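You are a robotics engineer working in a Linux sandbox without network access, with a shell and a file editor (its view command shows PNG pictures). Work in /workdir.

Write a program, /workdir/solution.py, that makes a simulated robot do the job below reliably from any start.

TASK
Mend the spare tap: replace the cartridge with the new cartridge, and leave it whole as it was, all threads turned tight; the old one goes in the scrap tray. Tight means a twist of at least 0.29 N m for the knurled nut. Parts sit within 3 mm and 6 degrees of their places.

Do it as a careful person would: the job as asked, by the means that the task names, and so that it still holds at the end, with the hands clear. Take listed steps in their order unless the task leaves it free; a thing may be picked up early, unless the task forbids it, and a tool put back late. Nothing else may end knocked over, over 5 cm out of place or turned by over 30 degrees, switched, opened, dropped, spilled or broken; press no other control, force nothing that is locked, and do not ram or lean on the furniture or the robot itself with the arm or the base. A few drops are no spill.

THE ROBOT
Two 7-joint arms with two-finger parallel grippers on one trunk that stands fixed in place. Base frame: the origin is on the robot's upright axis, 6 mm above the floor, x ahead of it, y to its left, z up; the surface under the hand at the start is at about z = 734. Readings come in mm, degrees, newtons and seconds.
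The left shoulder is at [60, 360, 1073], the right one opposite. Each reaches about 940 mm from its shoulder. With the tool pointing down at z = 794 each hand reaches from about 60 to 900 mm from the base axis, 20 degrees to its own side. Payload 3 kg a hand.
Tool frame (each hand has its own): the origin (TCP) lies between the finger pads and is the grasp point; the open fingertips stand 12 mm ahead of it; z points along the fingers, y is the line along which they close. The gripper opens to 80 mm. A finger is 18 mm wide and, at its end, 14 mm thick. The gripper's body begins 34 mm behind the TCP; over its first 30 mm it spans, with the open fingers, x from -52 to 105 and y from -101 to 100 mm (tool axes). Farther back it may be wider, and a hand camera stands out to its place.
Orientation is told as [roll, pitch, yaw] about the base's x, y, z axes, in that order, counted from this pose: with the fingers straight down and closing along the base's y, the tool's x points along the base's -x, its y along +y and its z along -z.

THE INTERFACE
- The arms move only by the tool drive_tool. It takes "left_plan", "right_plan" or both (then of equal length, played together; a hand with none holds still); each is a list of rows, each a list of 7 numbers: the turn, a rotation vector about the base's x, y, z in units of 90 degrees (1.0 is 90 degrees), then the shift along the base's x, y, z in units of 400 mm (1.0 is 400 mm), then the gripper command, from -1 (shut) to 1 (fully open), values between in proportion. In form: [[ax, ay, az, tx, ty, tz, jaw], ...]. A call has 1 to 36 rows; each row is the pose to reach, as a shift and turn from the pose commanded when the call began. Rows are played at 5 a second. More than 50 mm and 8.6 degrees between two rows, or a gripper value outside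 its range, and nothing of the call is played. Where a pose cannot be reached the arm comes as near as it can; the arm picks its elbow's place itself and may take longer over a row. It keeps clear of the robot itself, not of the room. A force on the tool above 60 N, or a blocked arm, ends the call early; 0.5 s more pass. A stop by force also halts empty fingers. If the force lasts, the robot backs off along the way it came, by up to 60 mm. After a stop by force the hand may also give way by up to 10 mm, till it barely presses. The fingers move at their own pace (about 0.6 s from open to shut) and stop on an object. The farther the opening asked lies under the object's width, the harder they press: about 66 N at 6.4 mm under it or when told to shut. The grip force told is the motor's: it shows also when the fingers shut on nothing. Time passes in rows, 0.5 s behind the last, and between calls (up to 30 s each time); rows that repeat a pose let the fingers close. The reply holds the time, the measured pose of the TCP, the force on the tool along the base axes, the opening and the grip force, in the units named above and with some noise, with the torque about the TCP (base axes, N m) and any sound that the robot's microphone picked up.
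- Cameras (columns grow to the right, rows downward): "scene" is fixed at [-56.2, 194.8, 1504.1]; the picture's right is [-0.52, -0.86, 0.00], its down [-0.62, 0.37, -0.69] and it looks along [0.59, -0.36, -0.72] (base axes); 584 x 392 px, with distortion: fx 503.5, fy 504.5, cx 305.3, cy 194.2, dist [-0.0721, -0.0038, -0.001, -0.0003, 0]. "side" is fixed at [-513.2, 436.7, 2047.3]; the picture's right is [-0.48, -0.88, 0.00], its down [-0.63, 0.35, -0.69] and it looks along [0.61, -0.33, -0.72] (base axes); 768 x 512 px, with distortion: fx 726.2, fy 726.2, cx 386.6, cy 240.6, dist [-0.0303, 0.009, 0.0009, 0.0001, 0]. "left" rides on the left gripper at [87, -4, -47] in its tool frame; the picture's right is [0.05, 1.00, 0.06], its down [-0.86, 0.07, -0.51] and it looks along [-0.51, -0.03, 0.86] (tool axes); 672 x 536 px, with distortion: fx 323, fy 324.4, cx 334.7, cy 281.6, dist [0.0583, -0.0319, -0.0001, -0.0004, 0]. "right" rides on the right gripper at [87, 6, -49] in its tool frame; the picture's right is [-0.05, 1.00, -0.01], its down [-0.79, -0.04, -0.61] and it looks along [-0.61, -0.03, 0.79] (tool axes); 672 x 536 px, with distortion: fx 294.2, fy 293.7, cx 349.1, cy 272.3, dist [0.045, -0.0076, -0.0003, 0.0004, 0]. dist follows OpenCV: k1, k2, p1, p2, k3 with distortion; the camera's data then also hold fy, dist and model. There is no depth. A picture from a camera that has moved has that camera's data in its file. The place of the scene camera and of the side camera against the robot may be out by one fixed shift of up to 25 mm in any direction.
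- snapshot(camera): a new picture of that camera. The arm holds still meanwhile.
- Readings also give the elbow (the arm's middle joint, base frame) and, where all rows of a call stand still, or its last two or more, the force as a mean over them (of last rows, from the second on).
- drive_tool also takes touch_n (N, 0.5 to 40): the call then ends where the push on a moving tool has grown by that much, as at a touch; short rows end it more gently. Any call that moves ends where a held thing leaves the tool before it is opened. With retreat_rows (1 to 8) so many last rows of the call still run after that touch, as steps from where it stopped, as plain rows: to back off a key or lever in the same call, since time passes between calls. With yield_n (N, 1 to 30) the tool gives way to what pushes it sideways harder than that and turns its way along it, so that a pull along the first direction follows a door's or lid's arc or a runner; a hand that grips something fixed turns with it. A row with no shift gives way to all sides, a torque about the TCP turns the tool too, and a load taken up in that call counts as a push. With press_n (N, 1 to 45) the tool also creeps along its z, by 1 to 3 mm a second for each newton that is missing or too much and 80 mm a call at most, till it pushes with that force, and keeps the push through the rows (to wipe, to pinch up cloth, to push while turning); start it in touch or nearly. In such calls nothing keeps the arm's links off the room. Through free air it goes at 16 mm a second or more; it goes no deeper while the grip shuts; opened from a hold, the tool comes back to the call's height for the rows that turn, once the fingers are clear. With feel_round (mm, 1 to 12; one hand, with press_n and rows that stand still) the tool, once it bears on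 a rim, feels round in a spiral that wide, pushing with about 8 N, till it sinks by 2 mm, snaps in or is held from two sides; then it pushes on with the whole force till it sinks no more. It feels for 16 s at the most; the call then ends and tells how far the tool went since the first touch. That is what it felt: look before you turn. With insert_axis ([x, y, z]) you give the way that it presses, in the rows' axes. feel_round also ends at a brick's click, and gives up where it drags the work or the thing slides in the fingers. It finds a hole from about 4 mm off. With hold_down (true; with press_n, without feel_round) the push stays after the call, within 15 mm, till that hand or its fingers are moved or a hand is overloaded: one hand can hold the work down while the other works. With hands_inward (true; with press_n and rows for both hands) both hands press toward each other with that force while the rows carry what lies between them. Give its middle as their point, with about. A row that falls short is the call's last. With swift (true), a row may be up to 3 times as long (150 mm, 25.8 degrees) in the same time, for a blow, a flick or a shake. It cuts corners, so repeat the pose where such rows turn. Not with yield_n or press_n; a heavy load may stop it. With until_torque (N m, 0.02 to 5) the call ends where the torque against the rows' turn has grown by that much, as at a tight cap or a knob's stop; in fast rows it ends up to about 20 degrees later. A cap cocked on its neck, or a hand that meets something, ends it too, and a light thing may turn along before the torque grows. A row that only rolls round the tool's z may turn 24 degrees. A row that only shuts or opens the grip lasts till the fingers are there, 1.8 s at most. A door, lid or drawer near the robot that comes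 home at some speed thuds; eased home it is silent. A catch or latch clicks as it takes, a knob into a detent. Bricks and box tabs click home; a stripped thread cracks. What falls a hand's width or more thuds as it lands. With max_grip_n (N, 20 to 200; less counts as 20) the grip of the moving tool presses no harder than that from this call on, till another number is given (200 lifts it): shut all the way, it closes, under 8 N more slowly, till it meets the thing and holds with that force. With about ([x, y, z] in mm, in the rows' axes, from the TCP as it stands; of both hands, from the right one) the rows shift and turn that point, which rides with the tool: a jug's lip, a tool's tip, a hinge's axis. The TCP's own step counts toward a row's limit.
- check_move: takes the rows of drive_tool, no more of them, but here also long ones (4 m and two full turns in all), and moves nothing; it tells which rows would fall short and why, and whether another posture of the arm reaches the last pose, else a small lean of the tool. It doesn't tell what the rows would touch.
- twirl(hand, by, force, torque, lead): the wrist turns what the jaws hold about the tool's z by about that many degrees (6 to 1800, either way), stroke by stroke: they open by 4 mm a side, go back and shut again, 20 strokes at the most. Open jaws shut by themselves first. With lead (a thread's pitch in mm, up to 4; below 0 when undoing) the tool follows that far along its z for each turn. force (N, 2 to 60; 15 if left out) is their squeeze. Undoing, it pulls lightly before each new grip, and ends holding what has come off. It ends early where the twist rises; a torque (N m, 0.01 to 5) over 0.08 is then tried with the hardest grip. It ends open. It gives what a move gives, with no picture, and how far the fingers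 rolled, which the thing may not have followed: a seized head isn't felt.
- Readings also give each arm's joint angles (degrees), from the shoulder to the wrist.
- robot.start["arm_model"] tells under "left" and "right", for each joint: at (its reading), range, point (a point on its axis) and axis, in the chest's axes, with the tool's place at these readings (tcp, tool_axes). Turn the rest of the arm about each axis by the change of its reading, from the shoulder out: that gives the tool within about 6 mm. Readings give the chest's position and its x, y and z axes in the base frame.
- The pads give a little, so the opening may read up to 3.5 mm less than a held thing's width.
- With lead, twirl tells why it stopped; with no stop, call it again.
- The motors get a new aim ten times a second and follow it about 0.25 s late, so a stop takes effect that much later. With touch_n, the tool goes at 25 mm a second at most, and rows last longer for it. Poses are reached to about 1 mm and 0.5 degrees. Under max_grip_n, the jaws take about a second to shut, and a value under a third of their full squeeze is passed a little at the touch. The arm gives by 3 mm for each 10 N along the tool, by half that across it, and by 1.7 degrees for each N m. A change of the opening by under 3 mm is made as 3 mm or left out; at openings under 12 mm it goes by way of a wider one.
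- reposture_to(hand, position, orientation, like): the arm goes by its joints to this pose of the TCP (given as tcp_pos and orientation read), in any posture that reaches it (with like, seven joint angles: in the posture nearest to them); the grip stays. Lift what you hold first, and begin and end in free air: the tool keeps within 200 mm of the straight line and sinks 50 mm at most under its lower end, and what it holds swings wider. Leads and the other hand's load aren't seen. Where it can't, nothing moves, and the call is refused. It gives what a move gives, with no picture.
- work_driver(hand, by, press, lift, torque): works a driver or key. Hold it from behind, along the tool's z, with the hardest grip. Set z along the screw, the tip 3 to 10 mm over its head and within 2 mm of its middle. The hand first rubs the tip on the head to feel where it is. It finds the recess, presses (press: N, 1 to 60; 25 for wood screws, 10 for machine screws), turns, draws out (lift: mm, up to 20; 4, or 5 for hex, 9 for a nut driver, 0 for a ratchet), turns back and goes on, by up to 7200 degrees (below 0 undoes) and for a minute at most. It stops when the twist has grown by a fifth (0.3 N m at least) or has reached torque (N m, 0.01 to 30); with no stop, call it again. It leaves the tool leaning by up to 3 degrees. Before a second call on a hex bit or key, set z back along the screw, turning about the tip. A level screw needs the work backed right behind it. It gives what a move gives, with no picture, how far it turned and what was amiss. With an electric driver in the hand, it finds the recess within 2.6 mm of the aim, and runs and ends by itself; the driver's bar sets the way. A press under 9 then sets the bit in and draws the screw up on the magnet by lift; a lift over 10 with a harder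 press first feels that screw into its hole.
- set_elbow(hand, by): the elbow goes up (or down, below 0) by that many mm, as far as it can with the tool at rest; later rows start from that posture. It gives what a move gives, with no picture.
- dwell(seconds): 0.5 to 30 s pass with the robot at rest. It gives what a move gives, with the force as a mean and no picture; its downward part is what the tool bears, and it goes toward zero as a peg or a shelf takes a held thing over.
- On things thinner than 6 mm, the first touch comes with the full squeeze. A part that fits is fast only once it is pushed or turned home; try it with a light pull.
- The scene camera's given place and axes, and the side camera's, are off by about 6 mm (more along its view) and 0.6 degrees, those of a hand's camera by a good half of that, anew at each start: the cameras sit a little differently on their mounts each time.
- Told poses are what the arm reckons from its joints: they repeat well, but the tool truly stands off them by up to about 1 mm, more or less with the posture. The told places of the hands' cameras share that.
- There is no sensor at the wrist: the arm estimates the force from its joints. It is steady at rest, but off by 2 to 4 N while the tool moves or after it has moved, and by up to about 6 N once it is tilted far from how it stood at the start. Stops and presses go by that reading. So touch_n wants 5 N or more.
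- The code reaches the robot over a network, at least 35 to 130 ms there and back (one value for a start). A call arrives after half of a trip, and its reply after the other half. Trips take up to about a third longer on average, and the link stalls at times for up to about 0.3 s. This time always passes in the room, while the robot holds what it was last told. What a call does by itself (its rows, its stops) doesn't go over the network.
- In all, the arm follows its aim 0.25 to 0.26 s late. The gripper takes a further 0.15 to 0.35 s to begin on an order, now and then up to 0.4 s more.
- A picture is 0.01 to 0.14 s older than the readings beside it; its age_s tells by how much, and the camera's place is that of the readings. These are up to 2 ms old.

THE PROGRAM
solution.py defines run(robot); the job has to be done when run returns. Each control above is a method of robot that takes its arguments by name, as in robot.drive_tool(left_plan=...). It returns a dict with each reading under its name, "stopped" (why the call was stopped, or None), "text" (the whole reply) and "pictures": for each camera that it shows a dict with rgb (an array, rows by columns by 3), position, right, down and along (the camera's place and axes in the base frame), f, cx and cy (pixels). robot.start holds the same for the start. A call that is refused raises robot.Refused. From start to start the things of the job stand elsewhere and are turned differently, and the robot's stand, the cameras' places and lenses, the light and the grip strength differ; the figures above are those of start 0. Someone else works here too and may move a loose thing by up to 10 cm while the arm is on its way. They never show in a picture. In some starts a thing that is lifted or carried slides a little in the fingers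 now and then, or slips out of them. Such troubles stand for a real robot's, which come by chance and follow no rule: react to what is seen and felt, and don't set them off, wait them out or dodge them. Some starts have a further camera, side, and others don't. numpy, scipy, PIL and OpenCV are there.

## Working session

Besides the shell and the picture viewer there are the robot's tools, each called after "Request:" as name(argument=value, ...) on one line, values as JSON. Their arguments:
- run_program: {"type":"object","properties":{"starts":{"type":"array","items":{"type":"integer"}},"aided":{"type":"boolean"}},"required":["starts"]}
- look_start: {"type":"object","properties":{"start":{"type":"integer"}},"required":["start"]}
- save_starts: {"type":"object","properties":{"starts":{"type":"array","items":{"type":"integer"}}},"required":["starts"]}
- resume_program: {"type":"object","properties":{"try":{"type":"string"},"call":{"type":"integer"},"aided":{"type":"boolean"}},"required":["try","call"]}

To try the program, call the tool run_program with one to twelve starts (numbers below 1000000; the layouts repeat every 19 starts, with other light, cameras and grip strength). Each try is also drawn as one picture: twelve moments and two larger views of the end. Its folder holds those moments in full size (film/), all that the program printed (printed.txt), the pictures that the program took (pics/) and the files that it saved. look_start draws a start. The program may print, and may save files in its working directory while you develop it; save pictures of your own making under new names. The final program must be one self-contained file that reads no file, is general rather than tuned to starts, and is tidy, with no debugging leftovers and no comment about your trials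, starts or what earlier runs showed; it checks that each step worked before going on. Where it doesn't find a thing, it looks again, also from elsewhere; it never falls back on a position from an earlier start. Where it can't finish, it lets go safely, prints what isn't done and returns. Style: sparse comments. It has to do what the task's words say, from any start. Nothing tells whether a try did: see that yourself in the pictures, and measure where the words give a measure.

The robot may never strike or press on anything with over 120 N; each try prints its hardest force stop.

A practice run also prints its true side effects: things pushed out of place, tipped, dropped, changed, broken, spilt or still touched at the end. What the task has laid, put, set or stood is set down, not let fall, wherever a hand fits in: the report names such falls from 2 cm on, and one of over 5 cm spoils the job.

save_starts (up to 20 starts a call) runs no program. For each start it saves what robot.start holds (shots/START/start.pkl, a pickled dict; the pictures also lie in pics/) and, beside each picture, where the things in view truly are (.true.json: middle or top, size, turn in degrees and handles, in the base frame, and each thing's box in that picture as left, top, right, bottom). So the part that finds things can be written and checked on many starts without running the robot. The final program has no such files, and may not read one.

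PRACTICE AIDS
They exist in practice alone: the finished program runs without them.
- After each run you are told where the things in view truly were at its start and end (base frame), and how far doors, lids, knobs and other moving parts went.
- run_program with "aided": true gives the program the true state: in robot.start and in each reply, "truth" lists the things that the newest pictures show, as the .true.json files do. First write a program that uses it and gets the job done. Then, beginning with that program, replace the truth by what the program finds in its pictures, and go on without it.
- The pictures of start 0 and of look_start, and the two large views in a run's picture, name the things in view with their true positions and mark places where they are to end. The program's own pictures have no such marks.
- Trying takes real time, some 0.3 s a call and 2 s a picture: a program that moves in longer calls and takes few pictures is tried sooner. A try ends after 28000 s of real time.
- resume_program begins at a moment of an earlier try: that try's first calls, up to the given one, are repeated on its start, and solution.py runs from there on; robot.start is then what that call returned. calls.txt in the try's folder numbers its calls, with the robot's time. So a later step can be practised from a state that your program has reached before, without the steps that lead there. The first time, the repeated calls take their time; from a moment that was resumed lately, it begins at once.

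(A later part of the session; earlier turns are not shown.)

```bash
cd /workdir && cat src/a_vision.py
```

```text
"""Strips a mixer tap, swaps its cartridge and builds it up again.

Lengths are in mm, angles in degrees. Sizes are nominal and multiplied by the scale seen on the tap.
A yaw is the way a hand faces; a part has the yaw of a hand whose camera is on its lever or rib side.
"""
from dataclasses import dataclass
from functools import cached_property
from itertools import combinations

import cv2
import numpy as np
from scipy.optimize import least_squares, minimize
from scipy.spatial import cKDTree
from scipy.spatial.transform import Rotation

X, Y, Z = np.eye(3)


def unit(v):
    return v / np.maximum(np.linalg.norm(v, axis=-1, keepdims=True), 1e-9)


def wrap(angle, span=360.0):
    return (angle + span / 2) % span - span / 2


def heading(yaw):
    a = np.radians(yaw)
    return np.stack([np.cos(a), np.sin(a), 0 * a], -1)


def bearing(v):
    return np.degrees(np.arctan2(v[1], v[0]))


def turned(yaw, pitch=0.0, roll=0.0):
    return Rotation.from_euler('ZYX', [yaw, pitch, roll], degrees=True).as_matrix()


def at(xy, z):
    return np.array([xy[0], xy[1], z], float)


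def apart(a, b):
    return np.linalg.norm(np.asarray(a)[..., :2] - np.asarray(b)[..., :2], axis=-1)


def spread(half, step):
    n = int(half / step)
    return step * np.arange(-n, n + 1)


def lattice(xs, ys, zs=(0.0,)):
    return np.stack(np.meshgrid(xs, ys, zs, indexing='ij'), -1).reshape(-1, 3).astype(float)


@dataclass
class Pose:
    pos: np.ndarray
    rot: np.ndarray
    score: float = 0.0

    @property
    def yaw(self):
        return bearing(self.rot[:, 1]) - 90


class View:
    """A picture of a hand camera. mount is the shared correction of that camera's place and axes."""

    def __init__(self, picture, mount):
        self.rgb, self.mount = np.ascontiguousarray(picture['rgb'], np.uint8), mount
        self.told_eye = np.array(picture['position'], float)
        self.told_axes = np.column_stack([picture['right'], picture['down'], picture['along']])
        self.f = picture['f']
        self.lens = np.array([[self.f, 0, picture['cx']], [0, picture.get('fy', self.f), picture['cy']], [0, 0, 1]])
        self.dist = np.array(picture.get('dist', np.zeros(5)), float)

    @property
    def eye(self):
        return self.told_eye + self.told_axes @ self.mount[:3]

    @property
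    def axes(self):
        return self.told_axes @ cv2.Rodrigues(np.radians(self.mount[3:]))[0]

    def project(self, points):
        local = ((points - self.eye) @ self.axes).astype(np.float32)
        depth = np.maximum(local[..., 2], 1)
        x, y = local[..., 0] / depth, local[..., 1] / depth
        k1, k2, p1, p2 = self.dist[:4].tolist()
        r2 = np.minimum(x * x + y * y, 2.5)
        gain = 1 + r2 * (k1 + k2 * r2) + 2 * (p1 * y + p2 * x)
        (fx, _, cx), (_, fy, cy) = self.lens[:2].tolist()
        return np.stack([(x * gain + p2 * r2) * fx + cx, (y * gain + p1 * r2) * fy + cy], -1)

    def rays(self, pixels):
        flat = cv2.undistortPoints(np.asarray(pixels, float).reshape(-1, 1, 2), self.lens, self.dist)[:, 0]
        return unit(np.column_stack([flat, np.ones(len(flat))])) @ self.axes.T

    def read(self, image, points):
        """Values of an image at rows by columns of points in the room; nan outside the picture."""
        return cv2.remap(image, self.project(points), None, cv2.INTER_LINEAR, borderValue=(np.nan,) * 4)

    @cached_property
    def smooth(self):
        return cv2.GaussianBlur(self.rgb.astype(np.float32), (0, 0), 0.7)

    @cached_property
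    def tone(self):
        """Logarithms of brightness, of red over green and of blue over green."""
        r, g, b = cv2.split(np.log(cv2.GaussianBlur(self.smooth, (0, 0), 0.8) + 4))
        return cv2.merge([(r + g + b) / 3, r - g, b - g])

    @cached_property
    def edges(self):
        """Doubled-angle gradient, of length near 1 on the crest of any clear edge."""
        gx, gy = cv2.Scharr(self.smooth, -1, 1, 0), cv2.Scharr(self.smooth, -1, 0, 1)
        energy = (gx * gx + gy * gy).sum(2)
        crest = cv2.dilate(energy, np.ones((5, 5))) + 5 * float(np.percentile(energy, 35)) + 1
        return cv2.merge([(gx * gx - gy * gy).sum(2) / crest, (2 * gx * gy).sum(2) / crest])

    @cached_property
    def features(self):
        grey = cv2.cvtColor(self.rgb, cv2.COLOR_RGB2GRAY)
        grey = cv2.convertScaleAbs(grey, alpha=200 / max(np.percentile(grey, 95), 1))
        spots, marks = cv2.SIFT_create(3000, contrastThreshold=0.012).detectAndCompute(grey, None)
        return np.array([spot.pt for spot in spots]) - 0.25, marks


class Shape:
    """The edges of a thing standing on its origin, each with the normals of the faces that show it."""

    def __init__(self, gap=1.5):
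        self.gap, self.points, self.walls = gap, np.zeros((0, 4, 3)), []

    def add(self, *columns):
        self.points = np.vstack([self.points, np.stack(np.broadcast_arrays(*columns), 1)])
        return self

    def rim(self, radius, height, face, wall=True, side=0.0):
        angles = np.linspace(0, 360, max(18, int(6.3 * radius / self.gap)), endpoint=False)
        out = heading(angles)
        return self.add(radius * out + height * Z + side * Y, heading(angles + 90), face * Z, wall * out)

    def wall(self, radius, low, high):
        self.walls += [(radius, h) for h in np.arange(low + 1, high - 0.5, self.gap)]
        return self

    def line(self, a, b, face, other):
        a, b = np.array(a, float), np.array(b, float)
        return self.add(np.linspace(a, b, 3 + int(np.linalg.norm(b - a) / self.gap))[1:-1], unit(b - a), face, other)

    def slab(self, half_x, half_y, height, face=1):
        for out, along in ((half_x * X, half_y * Y), (half_y * Y, half_x * X)):
            for middle in (height * Z + out, height * Z - out):
                self.line(middle - along, middle + along, face * Z, face * Z)
        return self

    def post(self, half, low, high):
        for x, y in ((1, 1), (1, -1), (-1, 1), (-1, -1)):
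            self.line((x * half, y * half, low), (x * half, y * half, high), x * X, y * Y)
        return self.slab(half, half, high)

    def outline(self, eye):
        facing = np.einsum('nkj,nj->nk', self.points[:, 2:], unit(eye - self.points[:, 0]))
        shown = self.points[facing.max(1) > 0.08]
        radius, height = np.reshape(self.walls, (-1, 2)).T
        swing = np.degrees(np.arccos(np.minimum(radius / max(np.hypot(*eye[:2]), 1e-6), 1)))
        limbs = [(radius[:, None] * heading(bearing(eye) + way * swing) + height[:, None] * Z)[swing > 20]
                 for way in (1, -1)]
        return np.vstack([shown[:, 0], *limbs]), np.vstack([shown[:, 1], np.tile(Z, (2 * len(limbs[0]), 1))])


def agreement(shape, scale, views, pos, rot, shifts=np.zeros((1, 3))):
    """How well the pictures' edges follow the shape at each shift from a pose; about 0.6 for a match."""
    total, count = 0.0, 0
    for view in views:
        points, along = shape.outline((view.eye - pos) @ rot / scale)
        points = pos + scale * points @ rot.T
        u, v = unit(view.project(points + 0.5 * along @ rot.T) - view.project(points)).T
        normals = np.column_stack([v * v - u * u, -2 * u * v]).ravel()
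        if len(points):
            found = view.read(view.edges, points + shifts[:, None])
            total = total + np.nan_to_num(found).reshape(len(shifts), -1) @ normals
            count += len(points)
    return total / max(count, 1) + np.zeros(len(shifts))


def refine(shape, scale, views, pose, ways=(X, Y), spins=()):
    """The best pose nearby, free to shift along ways and to turn about spins."""
    def moved(x):
        turn = np.radians(3 * x[len(ways):] @ np.reshape(spins, (-1, 3)))
        return pose.pos + x[:len(ways)] @ np.array(ways), cv2.Rodrigues(turn)[0] @ pose.rot

    n = len(ways) + len(spins)
    best = minimize(lambda x: -agreement(shape, scale, views, *moved(x))[0], np.zeros(n), method='Nelder-Mead',
                    options=dict(initial_simplex=0.6 * np.eye(n + 1, n, -1), xatol=0.03, fatol=1e-3))
    return Pose(*moved(best.x), -best.fun)


def search(shape, scale, views, starts, reach, rise=0.0, spins=(), keep=4):
    """The best pose within reach (sideways) and rise (upright) of any of the starting poses."""
    found = []
    for start in starts:
        step = 1.3 * np.mean([np.linalg.norm(start.pos - view.eye) / view.f for view in views])
        tile = min(reach, 20.0)
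        shifts = lattice(spread(tile, step), spread(tile, step), spread(rise, step))
        tiles = spread(reach + tile - 1, 2 * tile) if tile else [0.0]
        for middle in start.pos + lattice(tiles, tiles):
            for some in np.array_split(shifts, 1 + len(shifts) // 4000):
                scores = agreement(shape, scale, views, middle, start.rot, some)
                found.append(Pose(middle + some[scores.argmax()], start.rot, scores.max()))
    found.sort(key=lambda pose: -pose.score)
    ways = [X, Y] * bool(reach) + [Z] * bool(rise)
    return max((refine(shape, scale, views, pose, ways, spins) for pose in found[:keep]), key=lambda p: p.score)


def all_round(pose, step, half=180):
    return [Pose(pose.pos, turned(yaw) @ pose.rot) for yaw in spread(half, step)]


def point_cloud(views):
    """Points of textured surfaces, triangulated between all pairs of pictures."""
    cloud = [np.zeros((0, 3))]
    for a, b in combinations([view for view in views if len(view.features[0]) > 1], 2):
        matches = cv2.BFMatcher().knnMatch(a.features[1], b.features[1], k=2)
        pairs = np.array([(m.queryIdx, m.trainIdx) for m, n in matches if m.distance < 0.85 * n.distance])
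        if not len(pairs):
            continue
        pa, pb = a.features[0][pairs[:, 0]], b.features[0][pairs[:, 1]]
        ra, rb, base = a.rays(pa), b.rays(pb), b.eye - a.eye
        cross = np.cross(ra, rb)
        sine2 = np.maximum((cross ** 2).sum(1), 1e-9)
        da, db = ((np.cross(base, ray) * cross).sum(1) / sine2 for ray in (rb, ra))
        meet = abs(cross @ base) / np.sqrt(sine2) < 0.004 * np.hypot(da, db)
        good = meet & (sine2 > 0.01) & (np.minimum(da, db) > 100) & (np.maximum(da, db) < 900) & (apart(pa, pb) > 3)
        cloud.append((a.eye + ra * da[:, None])[good])
    return np.vstack(cloud)


def hub_shape():
    return Shape().rim(16.85, 26, 1).rim(2.1, 26.1, 1, False, 3.96).rim(2.1, 26.1, 1, False, -3.96)


def handle_shape():
    shape = hub_shape().rim(20.7, 22, 1).wall(20.7, 0, 22).slab(5, 5, 0, -1)
    for half, root, tip in ((6.5, 23.7, 32.2), (7.75, 22.4, 30.8)):
        shape.line((-24, half, root), (-82, half, tip), Z, -Z).line((-24, -half, root), (-82, -half, tip), Z, -Z)
    return shape.line((-85.5, -6, 31.5), (-85.5, 6, 31.5), Z, -Z)


def barrel_shape():
    shape = Shape().rim(17.2, 0.5, -1).wall(17.2, 0, 37.5).rim(17.1, 38, 1)
    return shape.rim(11.9, 39, 0).wall(11.8, 39, 49).rim(11.7, 49.3, 1)


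def cartridge_shape():
    shape = barrel_shape().post(4.25, 50, 77)
    for y in (3.45, -3.45):
        shape.line((-19.9, y, 13.5), (-19.9, y, 35), -X, -X)
    return shape.line((-19.9, -3.4, 13.5), (-19.9, 3.4, 13.5), -X, -X)


def cup_shape(hole, height, brim, brim_height, radius, bore):
    shape = Shape().rim(hole, height, 1, False).rim(brim, brim_height, 1).wall(radius, 0, 0.92 * brim_height)
    return shape.rim(radius, 0, -1).rim(bore, 0, -1, False)


@dataclass(eq=False)
class Part:
    name: str
    seat: float  # height of its foot over the table when it is fitted
    height: float
    radius: float
    width: float  # between the jaws
    grip: float  # height of the grasp over its foot
    shape: Shape
    core: Shape = None  # the nearly round piece of a part that goes on one way only
    squeeze: float = 200.0
    push: float = 7.0


HANDLE = Part('handle', 128.5, 26, 20.7, 40.25, 18, handle_shape(), hub_shape(), push=10)
DOME = Part('dome', 79.6, 48, 26.5, 52.2, 37, cup_shape(8.75, 48, 24.75, 45.9, 26.5, 24.7), push=10)
NUT = Part('nut', 82.4, 36.3, 23.5, 47, 29, cup_shape(12.4, 36.3, 22.5, 36.2, 23.5, 21), push=8)
RING = Part('ring', 106, 8.7, 17.3, 33.6, 0, cup_shape(13.1, 8.7, 17.3, 8.7, 17.3, 13.1), squeeze=30)
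OLD = Part('old cartridge', 67.5, 77, 17.2, 9, 66, cartridge_shape(), barrel_shape(), push=22)
NEW = Part('new cartridge', 67.5, 77, 17.2, 9, 66, cartridge_shape(), barrel_shape(), push=22)
PLATE = Shape(4.0).slab(44.3, 59, 19.1)
TRAY = Shape(3.0).slab(47.5, 47.5, 23.5)
PLATE_TOP, NECK_TOP, STEM_TOP, HUB_TOP = 19.1, 92.0, 144.5, 154.5
TRAY_FLOOR, TRAY_TOP = 3.5, 24.0
PITCH = 1.5


class Chart:
    """The tones that some pictures show on a level square, as maps of the same grid."""
    CELL = 3.0

    def __init__(self, views, middle, half):
        cells = spread(half, self.CELL)
        self.points = (middle + lattice(cells, cells)).reshape(len(cells), len(cells), 3)
        self.tones = np.ma.masked_invalid([view.read(view.tone, self.points) for view in views])

    def tint(self, weights, neutral):
        return np.ma.median((self.tones - neutral).dot(np.array(weights, float)), 0).filled(0).astype(np.float32)

    def blobs(self, tint, radius, count):
        """The middles of the patches of about that radius that stand out most from their surroundings."""
        inner, outer = (cv2.GaussianBlur(tint, (0, 0), k * radius / self.CELL) for k in (0.6, 1.2))
        strength = inner - outer
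        peaks = (strength == cv2.dilate(strength, np.ones((9, 9)))) & (strength > 0.01)
        return self.points[peaks][np.argsort(-strength[peaks])[:count]]


def table_height(cloud):
    levels = cloud[(cloud[:, 2] > 640) & (cloud[:, 2] < 840), 2]
    if len(levels) < 20:
        return None
    busiest = levels[(abs(levels - levels[:, None]) < 3).sum(1).argmax()]
    return np.median(levels[abs(levels - busiest) < 5])


def likely_handles(views, middle):
    """Poses that the handle may have over a wooden plate, the likeliest first."""
    chart = Chart(views, middle + PLATE_TOP * Z, 480)
    warmth = chart.tint((0, 1, -1), np.ma.median(chart.tones.reshape(-1, 3), 0))
    starts = [Pose(at(spot, middle[2] + HANDLE.seat), np.eye(3)) for spot in chart.blobs(warmth.clip(-0.1, 0.5), 55, 8)]
    return sorted((search(HANDLE.core, 1, views, [start], 40, 18) for start in starts), key=lambda pose: -pose.score)


def mat_round(views, tap, scale):
    """The mat's tone, its bare points, and how far each lies from anything that isn't mat."""
    chart = Chart(views, tap.pos, 320)
    beyond = (abs((chart.points - tap.pos) @ tap.rot)[..., :2] / scale - (45, 59)).max(-1)
    border = (beyond > 15) & (beyond < 70)
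    usual = np.ma.median(chart.tones[:, border], 1)
    off = chart.tones - usual[:, None, None]
    alike = (off[..., 0] > -0.5) & (off[..., 0] < 0.25) & (np.ma.hypot(off[..., 1], off[..., 2]) < 0.09)
    bare = (alike.mean(0).filled(0) > 0.45).astype(np.uint8)
    bare = cv2.morphologyEx(cv2.medianBlur(bare, 3), cv2.MORPH_OPEN, np.ones((7, 7)))
    labels = cv2.connectedComponents(bare)[1]
    bare &= np.isin(labels, labels[border & (beyond < 40)])
    room = chart.CELL * cv2.distanceTransform(bare, cv2.DIST_L2, 5)
    return np.ma.median(usual, 0).filled(0), chart.points[::3, ::3].reshape(-1, 3), room[::3, ::3].ravel()


def see_tray(views, middle, half, neutral):
    """The pose of the red scrap tray, or None."""
    chart = Chart(views, middle + TRAY_TOP / 2 * Z, half)
    red = chart.tint((0, 1, 0), neutral)
    for spot in chart.blobs(np.clip(red - 0.35, 0, 0.5), 50, 3):
        starts = all_round(Pose(at(spot, middle[2]), np.eye(3)), 3, 45)
        pose = max((search(TRAY, scale, views, starts, 20, spins=[Z], keep=2) for scale in 1 + spread(0.05, 0.025)),
                   key=lambda pose: pose.score)
        inside = abs((chart.points - pose.pos) @ pose.rot)[..., :2].max(-1) < 42
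        if pose.score > 0.25 and (red[inside] > 0.43).mean() > 0.35:
            return pose
    return None


def blue_spots(views, middle, neutral):
    chart = Chart(views, middle + 25 * Z, 420)
    blue = np.sort((chart.tones - neutral).dot(np.array([0, -1.0, 1])).filled(0), 0)
    return chart.blobs(blue[-(len(views) + 1) // 2:].mean(0).clip(0, None), 20, 4)


def rib_contrast(view, pose, scale, neutral):
    """How much of the blue of the new cartridge's barrel is missing where the pose puts the rib."""
    def blue(turn, radius):
        points = scale * (np.arange(19, 31)[:, None] * Z - radius * heading(turn)) @ pose.rot.T
        return np.nan_to_num((view.read(view.tone, pose.pos + points[None]) - neutral) @ (0, -1, 1)).mean()

    flanks = min(blue(-35, 17.2), blue(35, 17.2))
    return (flanks - blue(0, 19.9)) / max(flanks, 0.3)
```

```bash
cd /workdir && cat src/b_hand.py && cat src/c_job.py
```

```text
class Stuck(Exception):
    """The job can't go on."""


class Mishap(Exception):
    """A step went wrong and may be tried again after a fresh look."""


class Hand:
    """One arm, moved by absolute poses [x, y, z, yaw, pitch, roll]; the yaw isn't wrapped."""
    REACH = 775.0

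    def __init__(self, robot, side):
        self.robot, self.side, self.reply = robot, side, robot.start
        self.sign = 1 if side == 'left' else -1
        self.shoulder = np.array([60.0, 360.0 * self.sign])
        self.mount = np.zeros(6)
        self.aim = np.zeros(6)
        self.aim = self.pose
        self.jaw = min(self.opening, 80.0)

    def read(self, name):
        return np.array(self.reply[f'{self.side}_{name}'], float)

    @property
    def pose(self):
        roll, pitch, yaw = self.read('orientation')
        return np.r_[self.read('tcp_pos'), self.aim[3] + wrap(yaw - self.aim[3]), pitch, roll]

    @property
    def pos(self):
        return self.read('tcp_pos')

    @property
    def rot(self):
        return turned(*self.pose[3:])

    @property
    def yaw(self):
        return self.aim[3]

    @property
    def opening(self):
        return float(self.read('opening'))

    @property
    def twist(self):
        return self.read('ft_torque')[2]

    def heard(self, sound):
        return any('heard' in line and sound in line for line in self.reply['text'].splitlines())

    def spare_reach(self, xy):
        return self.REACH - apart(xy, self.shoulder)

    def within_reach(self, xy, spare=0.0):
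        out = np.asarray(xy)[:2] - self.shoulder
        return self.shoulder + out * min(1, (self.REACH - spare) / np.linalg.norm(out))

    def yaw_range(self, xy):
        middle = bearing(np.asarray(xy)[:2] - self.shoulder) - 47 * self.sign
        return middle - 147, middle + 147

    def yaw_for(self, xy, yaw):
        """The same direction within the wrist's range at that place, or None."""
        low, high = self.yaw_range(xy)
        yaw = low + (yaw - low) % 360
        return yaw if yaw <= high else None

    def move(self, xy=None, z=None, yaw=None, pitch=0.0, jaw=None, step=35.0, turn=8.0, hold=0, **options):
        """Goes there in a straight line; False if the robot stopped short."""
        goal = np.r_[(self.aim if xy is None else xy)[:2], self.aim[2] if z is None else z,
                     self.yaw if yaw is None else yaw, pitch, 0.0]
        if jaw is not None:
            self.jaw = min(jaw, 80.0)
        while True:
            start, way = self.aim, goal - self.aim
            count = int(np.ceil(max(np.linalg.norm(way[:3]) / step, abs(way[3:]).sum() / turn, 1)))
            shares = np.minimum(np.arange(1, count + hold + 1) / count, 1)[:36]
            shares = shares[shares * abs(way[3]) < 170]
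            rows = []
            for pose in start + shares[:, None] * way:
                spin = Rotation.from_matrix(turned(*pose[3:]) @ turned(*start[3:]).T).as_rotvec(degrees=True)
                rows.append(np.r_[spin / 90, (pose - start)[:3] / 400, self.jaw / 40 - 1].tolist())
            self.reply = self.robot.drive_tool(**{self.side + '_plan': rows}, **options)
            if self.reply['stopped'] or 'out of reach' in self.reply['text']:
                self.aim = self.pose
                if 'left the tool' in self.reply['text']:
                    raise Mishap('it slipped out of the fingers')
                return False
            self.aim = start + shares[-1] * way
            if shares[-1] == 1:
                return True

    def go(self, *pose, **options):
        if not self.move(*pose, **options):
            raise Mishap(f'the {self.side} arm was stopped on its way')

    def settle(self, xy, z, yaw, pitch=0.0, **options):
        """Goes to a pose in free air and takes out what the arm falls short by."""
        for _ in range(3):
            self.go(xy, z, yaw, pitch, hold=1, **options)
            miss = abs(self.pose - self.aim)
            if miss[:2].max() < 0.45 and miss[2] < 1 and miss[3:].max() < 0.45:
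                break
            self.aim = self.pose

    def look(self):
        return View(self.robot.snapshot(camera=self.side)['pictures'][self.side], self.mount)

    def stow(self):
        self.move(z=max(self.aim[2], 1100))
        self.move((330, 540 * self.sign), 1150, 0, jaw=80, step=45)


SEEN = 0.22


def hoop(radius, height):
    return radius * heading(np.arange(0, 360, 24)) + height * Z


def lattice_line(a, b):
    return np.linspace(a, b, 2 + int(np.linalg.norm(np.subtract(b, a)) / 8))


def bulk(part):
    """Points that span a part's surface."""
    if part in (OLD, NEW):
        return np.vstack([hoop(19, 2), hoop(19, 20), hoop(19, 38), hoop(12, 50), hoop(6, 64), hoop(6, 77)])
    points = [hoop(part.radius, share * part.height) for share in (0.05, 0.5, 1)] + [hoop(part.radius / 2, part.height)]
    if part is HANDLE:
        points += [lattice_line((-24, y, 24), (-86, y, 33)) for y in (-8, 8)]
    return np.vstack(points)


def gripper_boxes(opening):
    """Lower and upper corners about the TCP, with x the way the hand faces and z up."""
    boxes = [((-105, -101, 34), (52, 101, 300))]
    for low, high, half_x, beside in ((-12, 4, 9, 18), (4, 18, 13, 34), (18, 34, 17, 52)):
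        boxes.append(((-half_x, -opening / 2 - beside, low), (half_x, opening / 2 + beside, high)))
    return np.array(boxes, float)


def clearance(obstacles, tcps, rot, opening):
    """The least gap between the gripper and some points, for each place of the TCP."""
    local = ((obstacles @ rot) - (np.atleast_2d(tcps) @ rot)[:, None]).astype(np.float32)
    gaps = [np.maximum(low - local, local - high).max(-1).min(-1) for low, high in gripper_boxes(opening)]
    return np.min(gaps, 0)


class Job:
    def __init__(self, robot):
        self.hand, self.other = Hand(robot, 'left'), Hand(robot, 'right')
        self.fitter = self.hand
        self.tap = self.tray = self.neutral = self.mat = self.room = self.cloud = None
        self.scale = 1.0
        self.places = {}
        self.held = self.hold = None

    def level(self, height):
        return self.tap.pos[2] + height * self.scale

    def grip_height(self, part):
        return max(part.grip * self.scale, 13.3, (STEM_TOP - part.seat) * self.scale - 30)

    def gape(self, part):
        return min(part.width * self.scale + 22, 80)

    @property
    def travel(self):
        if self.held:
            return self.level(STEM_TOP) + 14 - self.hold.pos[2]
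        return self.level(HUB_TOP) + 35

    def fly(self, xy, yaw, z=None, **options):
        """Rises clear of the tap, crosses over and then takes the given height."""
        hand = self.hand
        if hand.aim[2] < self.travel - 1 and (apart(xy, hand.aim) > 8 or abs(yaw - hand.yaw) > 8):
            hand.go(z=self.travel, step=25)
        z = self.travel if z is None else z
        if z < self.travel - 1 <= hand.aim[2]:
            hand.go(xy, self.travel, yaw, step=22 if self.held else 40, **options)
        hand.go(xy, z, yaw, step=22 if self.held else 40, hold=1, **options)

    def look_at(self, xy, yaw=None, z=None):
        xy = self.hand.within_reach(xy, 10)
        self.fly(xy, np.clip(self.hand.yaw if yaw is None else yaw, *self.hand.yaw_range(xy)), z)
        return self.hand.look()

    def survey(self):
        self.other.stow()
        self.hand.go(z=max(self.hand.aim[2], 1080), jaw=80)
        for x, ys in ((430, (260, 130, 0, -130)), (560, (-130, 0, 130, 260)), (300, (390, 190, -10, -210))):
            views = []
            for y in ys:
                self.hand.move((x, y), 1080, 0, step=45, hold=1)
                views.append(self.hand.look())
            table = table_height(point_cloud(views))
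            guesses = [] if table is None else likely_handles(views, at((x + 120, np.mean(ys)), table))
            if any(self.find_tap(guess.pos) for guess in guesses[:3]):
                return self.map_table(views)
        raise Stuck('the tap was not found')

    def find_tap(self, guess):
        """Looks at the handle from several sides, which also shows how the camera sits on the hand."""
        hand = self.hand
        top = guess + HANDLE.height * Z
        hand.move(hand.within_reach(top, 30), top[2] + 135, 0, step=45, hold=1)
        views = [hand.look()]
        hub = search(HANDLE.core, 1, views, all_round(Pose(guess, np.eye(3)), 30, 60), 20, 14, [Z])
        if hub.score < 0.42 or hand.spare_reach(guess) < 0:
            return False
        sights = [views[0].project(hub.pos + HANDLE.height * Z)]
        ray = views[0].rays(sights[0])[0]
        top = views[0].eye + ray * (top[2] - views[0].eye[2]) / ray[2]
        low, high = hand.yaw_range(top)
        for yaw, rise in ((low + 130, 110), (low + 20, 110), (low + 70, 50), (high - 130, 45), (high - 20, 45), (0, 42)):
            hand.go(top, top[2] + rise, yaw, hold=1)
            view = hand.look()
            seen = search(HANDLE.core, self.scale, [view], [Pose(top - self.scale * HANDLE.height * Z, hub.rot)], 14, 12)
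            if seen.score > 0.35:
                views.append(view)
                sights.append(view.project(seen.pos + self.scale * HANDLE.height * Z))
                top = self.adjust_camera(views, sights, top)
        if len(views) < 5:
            return False

        hand.settle(top, top[2] + 32, 0, jaw=0)
        hand.go(hold=3)
        for _ in range(3):
            if hand.move(z=top[2] - 2, step=1.6, touch_n=6):
                raise Stuck('the handle was not where it was seen')
            if hand.pos[2] < top[2] + 22:
                break
        top = self.adjust_camera(views, sights, at(top, hand.pos[2] - 11.9), felt=True)
        hand.go(z=top[2] + 40)
        hand.go(jaw=80)

        fits = []
        for scale in 1 + spread(0.14, 0.008):
            foot = Pose(top - scale * HUB_TOP * Z, hub.rot)
            fits += [(agreement(PLATE, scale, views, foot.pos, start.rot)[0], scale, start)
                     for start in all_round(foot, 1, 12)]
        _, scale, plate = max(fits, key=lambda fit: fit[0])
        plate = refine(PLATE, scale, views, plate, [Z], [Z])
        self.scale = (top[2] - plate.pos[2] - scale * PLATE_TOP) / (HUB_TOP - PLATE_TOP)
        handle = top - self.scale * HANDLE.height * Z
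        rot = max((turned(plate.yaw + quarter) for quarter in (0, 90, 180, 270)),
                  key=lambda rot: agreement(HANDLE.shape, self.scale, views, handle, rot)[0])
        self.tap = Pose(top - self.scale * HUB_TOP * Z, rot)
        return plate.score > SEEN

    def adjust_camera(self, views, sights, point, felt=False):
        mount = self.hand.mount

        def misses(x):
            mount[:] = x[:6]
            seen = [view.project(x[6:]) - sight for view, sight in zip(views, sights)]
            return np.r_[np.ravel(seen), 0.13 * x[:3], 1.6 * x[3:6], (5 if felt else 0.02) * (x[8] - point[2])]

        def slopes(x):
            return np.column_stack([(misses(x + d) - misses(x - d)) / 0.2 for d in 0.1 * np.eye(9)])

        best = least_squares(misses, np.r_[mount, point], slopes, loss='soft_l1').x
        mount[:] = best[:6]
        return best[6:]

    def look_round(self):
        low, high = self.hand.yaw_range(self.tap.pos)
        yaws = np.linspace(low + 12, high - 12, 4)
        order = 1 if abs(yaws[0] - self.hand.yaw) < abs(yaws[-1] - self.hand.yaw) else -1
        return [self.look_at(self.tap.pos, yaw, self.tap.pos[2] + 300) for yaw in yaws[::order]][::order]

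    def map_table(self, views):
        self.before = self.look_round()
        views = views + self.before
        self.neutral, self.mat, self.room = mat_round(views, self.tap, self.scale)
        self.tray = see_tray(views, self.tap.pos, 420, self.neutral)
        if self.tray is None:
            raise Stuck('the scrap tray was not found')
        starts = [Pose(at(spot, self.tap.pos[2]), np.eye(3)) for spot in blue_spots(views, self.tap.pos, self.neutral)]
        self.places[NEW] = search(NEW.core, self.scale, views, starts, 20)
        cloud = np.unique(np.round(point_cloud(views) / 6) * 6, axis=0)
        cloud = cloud[cKDTree(cloud).query_ball_point(cloud, 22, return_length=True) >= 4]
        beyond = (abs((cloud - self.tap.pos) @ self.tap.rot + 40 * X)[:, :2] - (115, 75)).max(1) > 0
        keep = beyond & (apart(cloud, self.tray.pos) > 80) & (apart(cloud, self.places[NEW].pos) > 35)
        cloud = cloud[keep & (cloud[:, 2] > self.tap.pos[2] + 28) & (apart(cloud, self.tap.pos) < 520)]
        self.cloud = np.unique(np.round(cloud / 12) * 12, axis=0)

    def obstacles(self, but=None):
        stack = [hoop(27, h) for h in (40, 60, 80)] + [hoop(21, NECK_TOP)]
        if but is not NEW:
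            stack += [hoop(27, 105), hoop(27, 128), hoop(6, STEM_TOP)]
        plate = lattice(spread(45, 11), spread(60, 12), [PLATE_TOP])
        spout = [lattice_line((-30, y, z), (-132, y, z)) for y in (-11, 11) for z in (55, 82)]
        tray = lattice(spread(48, 12), spread(48, 12), [TRAY_TOP])
        things = [self.tap.pos + self.scale * np.vstack([plate, *stack, *spout]) @ self.tap.rot.T, self.cloud,
                  self.tray.pos + tray[abs(tray[:, :2]).max(1) > 40] @ self.tray.rot.T]
        places = {OLD: Pose(self.tray.pos + TRAY_FLOOR * Z, self.tray.rot), **self.places}
        things += [pose.pos + self.scale * bulk(part) @ pose.rot.T for part, pose in places.items() if part is not but]
        return np.vstack(things)

    def free_spot(self, part):
        """A place on the bare mat and a yaw with room for the part and the open hand."""
        obstacles = self.obstacles(part)
        roomy = self.room > part.radius * self.scale + 6
        spots, room = self.mat[roomy], self.room[roomy]
        if not len(spots):
            raise Stuck('there is no room to put parts down')
        near = cKDTree(obstacles[obstacles[:, 2] < self.tap.pos[2] + 100, :2])
        reach = np.minimum(self.hand.spare_reach(spots), self.fitter.spare_reach(spots))
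        merit = 1.5 * np.minimum(room, 55) - apart(spots, self.tap.pos) + np.minimum(reach, 110) - 1e4 * (reach < 10)
        choices = []
        for yaw in wrap(self.tap.yaw) + spread(90, 15):
            footprint = self.scale * bulk(part) @ (turned(yaw) @ self.hold.rot).T
            margin = near.query((spots[:, None] + footprint[::2])[..., :2])[0].min(1)
            gap = clearance(obstacles, spots - turned(yaw) @ self.hold.pos, turned(yaw), self.gape(part))
            worth = merit + 40 * np.minimum(np.minimum(gap, margin), 12) + 3 * np.minimum(margin, 35) - 0.4 * abs(yaw)
            spot = spots[worth.argmax()]
            if self.hand.yaw_for(spot, yaw) is not None:
                choices.append((worth.max(), spot, yaw, min(gap[worth.argmax()], margin[worth.argmax()])))
        _, spot, yaw, gap = max(choices, key=lambda choice: choice[0])
        if gap < 1:
            raise Stuck('there is no room to put parts down')
        return spot, yaw

    def grasp(self, part, pos, yaw):
        """Takes an upright part from just above it."""
        hand, z = self.hand, pos[2] + self.grip_height(part)
        hand.settle(pos, hand.aim[2], yaw, jaw=self.gape(part))
        if not any(hand.move(pos, z, yaw, step=5, touch_n=force) for force in (8, 12)):
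            raise Mishap('the fingers met something')
        self.clamp(part)
        self.held, self.hold = part, Pose((pos - hand.pos) @ hand.rot, np.eye(3))

    def clamp(self, part):
        self.hand.move(jaw=0, hold=6 if part.squeeze < 200 else 4, max_grip_n=part.squeeze)
        if not self.gripping(part):
            raise Mishap('the fingers did not close on it')

    def gripping(self, part):
        return abs(self.hand.opening - part.width * self.scale) < 3

    def measure_hold(self):
        """Sees how the held part sits in the fingers, where it may have slid."""
        hand, part = self.hand, self.held
        if not self.gripping(part):
            raise Mishap('it slipped out of the fingers')
        views = [hand.look()]
        pose = Pose(hand.pos + hand.rot @ self.hold.pos - 4 * Z, hand.rot @ self.hold.rot)
        pose = search(part.core or part.shape, self.scale, views, [pose], 6, 11)
        if part.core:
            pose = search(part.shape, self.scale, views, all_round(pose, 1.5, 12), 0.4, 0.4, [Z])
        if pose.score > SEEN:
            self.hold = Pose((pose.pos - hand.pos) @ hand.rot, hand.rot.T @ pose.rot, pose.score)

    def tcp_for(self, foot, yaw):
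        return foot - turned(yaw) @ self.hold.pos

    @property
    def foot(self):
        return self.hand.pos + self.hand.rot @ self.hold.pos

    def release(self):
        part, self.held = self.held, None
        self.hand.move(jaw=self.gape(part), hold=3)
        self.hand.go(z=self.hand.aim[2] + 45, step=12, hold=1)

    def set_down(self, floor):
        """Lowers the held part till it stands, and lets go."""
        hand, part = self.hand, self.held
        if self.foot[2] > floor + 22:
            hand.move(z=floor + 20 - self.hold.pos[2], step=12, hold=1)
        self.measure_hold()
        for force in (6, 8, 10):
            touched = not hand.move(z=floor - 8 - self.hold.pos[2], step=2.5, touch_n=force)
            if self.foot[2] < floor + 3:
                break
        if not touched or self.foot[2] > floor + 12:
            raise Mishap('it did not come to stand')
        self.places[part] = Pose(at(self.foot, floor), hand.rot @ self.hold.rot)
        self.release()

    def park(self):
        spot, yaw = self.free_spot(self.held)
        tcp = self.tcp_for(spot + 20 * Z, yaw)
        self.fly(tcp, yaw, tcp[2])
        self.set_down(spot[2])

    def on_tap(self, part):
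        """The part's pose if it is seen on the tap's axis."""
        top = part.seat + part.height
        view = self.look_at(self.tap.pos, wrap(self.tap.yaw), self.level(max(top + 12, STEM_TOP)) + 24)
        start = Pose(at(self.tap.pos, self.level(part.seat + 10)), self.tap.rot)
        pose = search(part.shape, self.scale, [view], [start], 0, 14)
        return pose if pose.score > SEEN else None

    def take_off(self, part):
        hand = self.hand
        self.fly(self.tap.pos, wrap(self.tap.yaw), jaw=self.gape(part))
        pose = self.on_tap(part)
        if pose is None:
            raise Mishap('it was not seen on the tap')
        if part is NUT:
            self.unscrew(pose.pos)
        else:
            self.grasp(part, pose.pos, hand.yaw)
        hand.go(z=hand.aim[2] + 28, step=2.5)
        hand.go(z=max(hand.aim[2], self.travel), step=15, hold=1)
        self.measure_hold()

    def strokes(self):
        low, high = self.hand.yaw_range(self.tap.pos)
        return (low + high) / 2 - 120, (low + high) / 2 + 120

    def unscrew(self, pos):
        """Turns the nut back under a light pull till it lifts."""
        hand = self.hand
        low, high = self.strokes()
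        hand.go(yaw=low)
        self.grasp(NUT, pos, low)
        for _ in range(12):
            start = hand.pos[2]
            hand.go(pos, start + 2.5)
            for yaw in np.linspace(low, high, 5)[1:]:
                lead = PITCH * (yaw - low) / 360
                hand.go(pos, start + 2.5 + lead, yaw)
                if hand.pos[2] > start + lead + 1.4:
                    return
            z = min(start + 1, hand.pos[2])
            hand.go(z=z)
            hand.go(jaw=NUT.width * self.scale + 14, hold=2)
            hand.go(pos, z, low, hold=1)
            self.clamp(NUT)
        raise Mishap('it did not come loose')

    def screw_on(self):
        hand = self.hand
        low, high = self.strokes()
        hand.move(z=hand.aim[2] - 2.5)
        for _ in range(10):
            if not hand.move(self.tap.pos, hand.aim[2] - 1, low, until_torque=0.6) and hand.yaw > low + 25:
                break
            z = hand.pos[2]
            hand.go(z=z)
            hand.go(jaw=NUT.width * self.scale + 14, hold=2)
            hand.go(self.tap.pos, z, high, hold=1)
            self.clamp(NUT)
        for _ in range(30):
            hand.move(yaw=hand.yaw - 1.2, hold=2)
            if hand.twist > 0.9:
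                return
        raise Mishap('it did not come tight')

    def scrap(self):
        for _ in range(6):
            yaw = np.clip(self.hand.yaw, *self.hand.yaw_range(self.tray.pos))
            tcp = self.tcp_for(self.tray.pos + (TRAY_TOP + 30) * Z, yaw)
            there = apart(tcp, self.hand.aim) < 12
            view = self.look_at(tcp, yaw, tcp[2] if there else None)
            tray = see_tray([view], self.tray.pos, 200, self.neutral)
            tray = tray or see_tray(self.look_round(), self.tap.pos, 420, self.neutral)
            if tray is None:
                raise Stuck('the scrap tray was not found')
            moved, self.tray = apart(tray.pos, self.tray.pos), tray
            if there and moved < 12:
                self.hand.go(self.tcp_for(tray.pos, yaw))
                return self.set_down(tray.pos[2] + TRAY_FLOOR)
        raise Mishap('the tray did not stay in its place')

    def find(self, part):
        """Looks from above for a part that stood on the table."""
        pose = self.places[part]
        views = [self.look_at(pose.pos, self.hand.yaw_for(pose.pos, pose.yaw))]
        starts = all_round(pose, 30, 75 * (part is HANDLE))
        for reach in (15, 140):
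            pose = search(part.core or part.shape, self.scale, views, starts, reach, spins=[Z] * (part is HANDLE))
            if pose.score > SEEN + 0.1:
                break
        if pose.score < SEEN:
            raise Stuck(f'the {part.name} was not found')
        if part.core:
            pose = search(part.shape, self.scale, views, all_round(pose, 3), 0.5, spins=[Z], keep=8)
        self.places[part] = pose
        if part is NEW:
            self.find_rib(pose)
        return self.places[part]

    def find_rib(self, pose):
        """Looks at the sides of the square stem in turn, till the rib faces the camera."""
        yaws = [self.hand.yaw_for(pose.pos, pose.yaw + quarter) for quarter in (0, 90, 180, 270)]
        contrasts = np.array([0.3 if yaw is None else 0 for yaw in yaws], float)
        for k, yaw in enumerate(yaws):
            if yaw is not None and contrasts.max() < 0.55:
                view = self.look_at(pose.pos, yaw)
                seen = search(NEW.core, self.scale, [view], [Pose(pose.pos, turned(yaw))], 6)
                if seen.score < SEEN:
                    raise Mishap('it was no longer there')
                contrasts[k] = rib_contrast(view, seen, self.scale, self.neutral)
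        self.places[NEW] = Pose(pose.pos, turned(pose.yaw + 90 * contrasts.argmax()))

    def grip_yaw(self, part, pose):
        if part in (OLD, NEW):
            turns = [(quarter + off, 4 * abs(off) + abs(quarter) / 9) for quarter in (0, 90, -90, 180) for off in spread(24, 12)]
        else:
            turns = [(turn, abs(turn)) for turn in spread(45 if part is HANDLE else 180, 15)]
        obstacles, choices = self.obstacles(part), []
        for turn, cost in turns:
            yaw = self.hand.yaw_for(pose.pos, pose.yaw + turn)
            if yaw is not None:
                gap = clearance(obstacles, pose.pos + self.grip_height(part) * Z, turned(yaw), self.gape(part))[0]
                fits = part is not NEW or self.fitter.yaw_for(self.tap.pos, self.tap.yaw + 90 * round(turn / 90))
                choices.append((40 * min(gap, 8) - cost - 150 * (fits is None), yaw))
        return max(choices)[1]

    def pick(self, part):
        pose = self.find(part)
        yaw = self.grip_yaw(part, pose)
        self.fly(pose.pos, yaw, pose.pos[2] + self.grip_height(part) + 45, jaw=self.gape(part))
        pose = search(part.shape, self.scale, [self.hand.look()], [pose], 10, spins=[Z] * bool(part.core))
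        if pose.score < SEEN:
            raise Mishap('it was no longer there')
        self.grasp(part, pose.pos, yaw)
        turn = wrap(pose.yaw - yaw) * bool(part.core)
        self.hold.rot = turned(90 * round(turn / 90) if part in (OLD, NEW) else turn)
        del self.places[part]
        self.hand.go(z=self.hand.aim[2] + 30, step=10)

    def put_on(self):
        """Brings the held part over the tap and lowers it onto its seat."""
        hand, part = self.hand, self.held
        above = at(self.tap.pos, self.level(NECK_TOP if part is NEW else STEM_TOP) + 12)

        def facing():
            if part is NUT:
                return self.strokes()[1]
            return hand.yaw_for(above, self.tap.yaw - self.hold.yaw)

        tcp = self.tcp_for(above, facing())
        self.fly(tcp, facing(), tcp[2])
        self.measure_hold()
        yaw, seat = facing(), self.level(part.seat)
        tcp = self.tcp_for(above - 6 * Z, yaw)
        hand.settle(tcp, tcp[2], yaw)
        slack = {NUT: 7.0, RING: 2.5}.get(part, 5.0)
        nudges = ((0, 0, 0), (1, 0, 2.5), (-1, 0, -2.5), (0, 1, 0), (0, -1, 0), (2, 0, -2.5), (-2, 0, 2.5),
                  (0, 0, 5), (0, 0, -5))
        for ahead, aside, turn in nudges:
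            hand.move(tcp + turned(yaw) @ (ahead, aside, 0), yaw=yaw + turn * bool(part.core))
            hand.move(z=seat - self.hold.pos[2] - 9, step=3, touch_n=part.push)
            if not self.gripping(part):
                raise Mishap('it slipped out of the fingers')
            if self.foot[2] < seat + slack:
                return
            hand.move(z=hand.aim[2] + 3)
        raise Mishap('it did not go on')

    def push_home(self):
        hand = self.hand
        bottom = self.level(self.held.seat) - self.hold.pos[2]
        for depth in (6, 9, 12, 15, 17):
            going = hand.move(z=bottom - depth, step=2, hold=1)
            if hand.heard('snap') or not going or hand.read('wrist_force')[2] > 46:
                break
        snapped = hand.heard('snap')
        hand.move(z=hand.pos[2], step=4)
        return snapped

    def fit(self, part):
        self.pick(part)
        self.put_on()
        if part is NUT:
            self.screw_on()
        elif part in (DOME, HANDLE):
            self.push_home()
        self.release()
        pose = self.on_tap(part)
        if pose is None or abs(pose.pos[2] - self.level(part.seat)) > 2:
            raise Mishap('it does not sit in its place')

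    def mend(self):
        self.survey()
        for part in (HANDLE, DOME, NUT, RING):
            self.take_off(part)
            self.park()
        self.take_off(OLD)
        self.scrap()
        for part in (NEW, RING, NUT, DOME, HANDLE):
            self.fit(part)


def run(robot):
    job = Job(robot)
    try:
        job.mend()
    except (Stuck, Mishap, robot.Refused) as trouble:
        print('Not done:', trouble)
    job.hand.move(z=1080)
```

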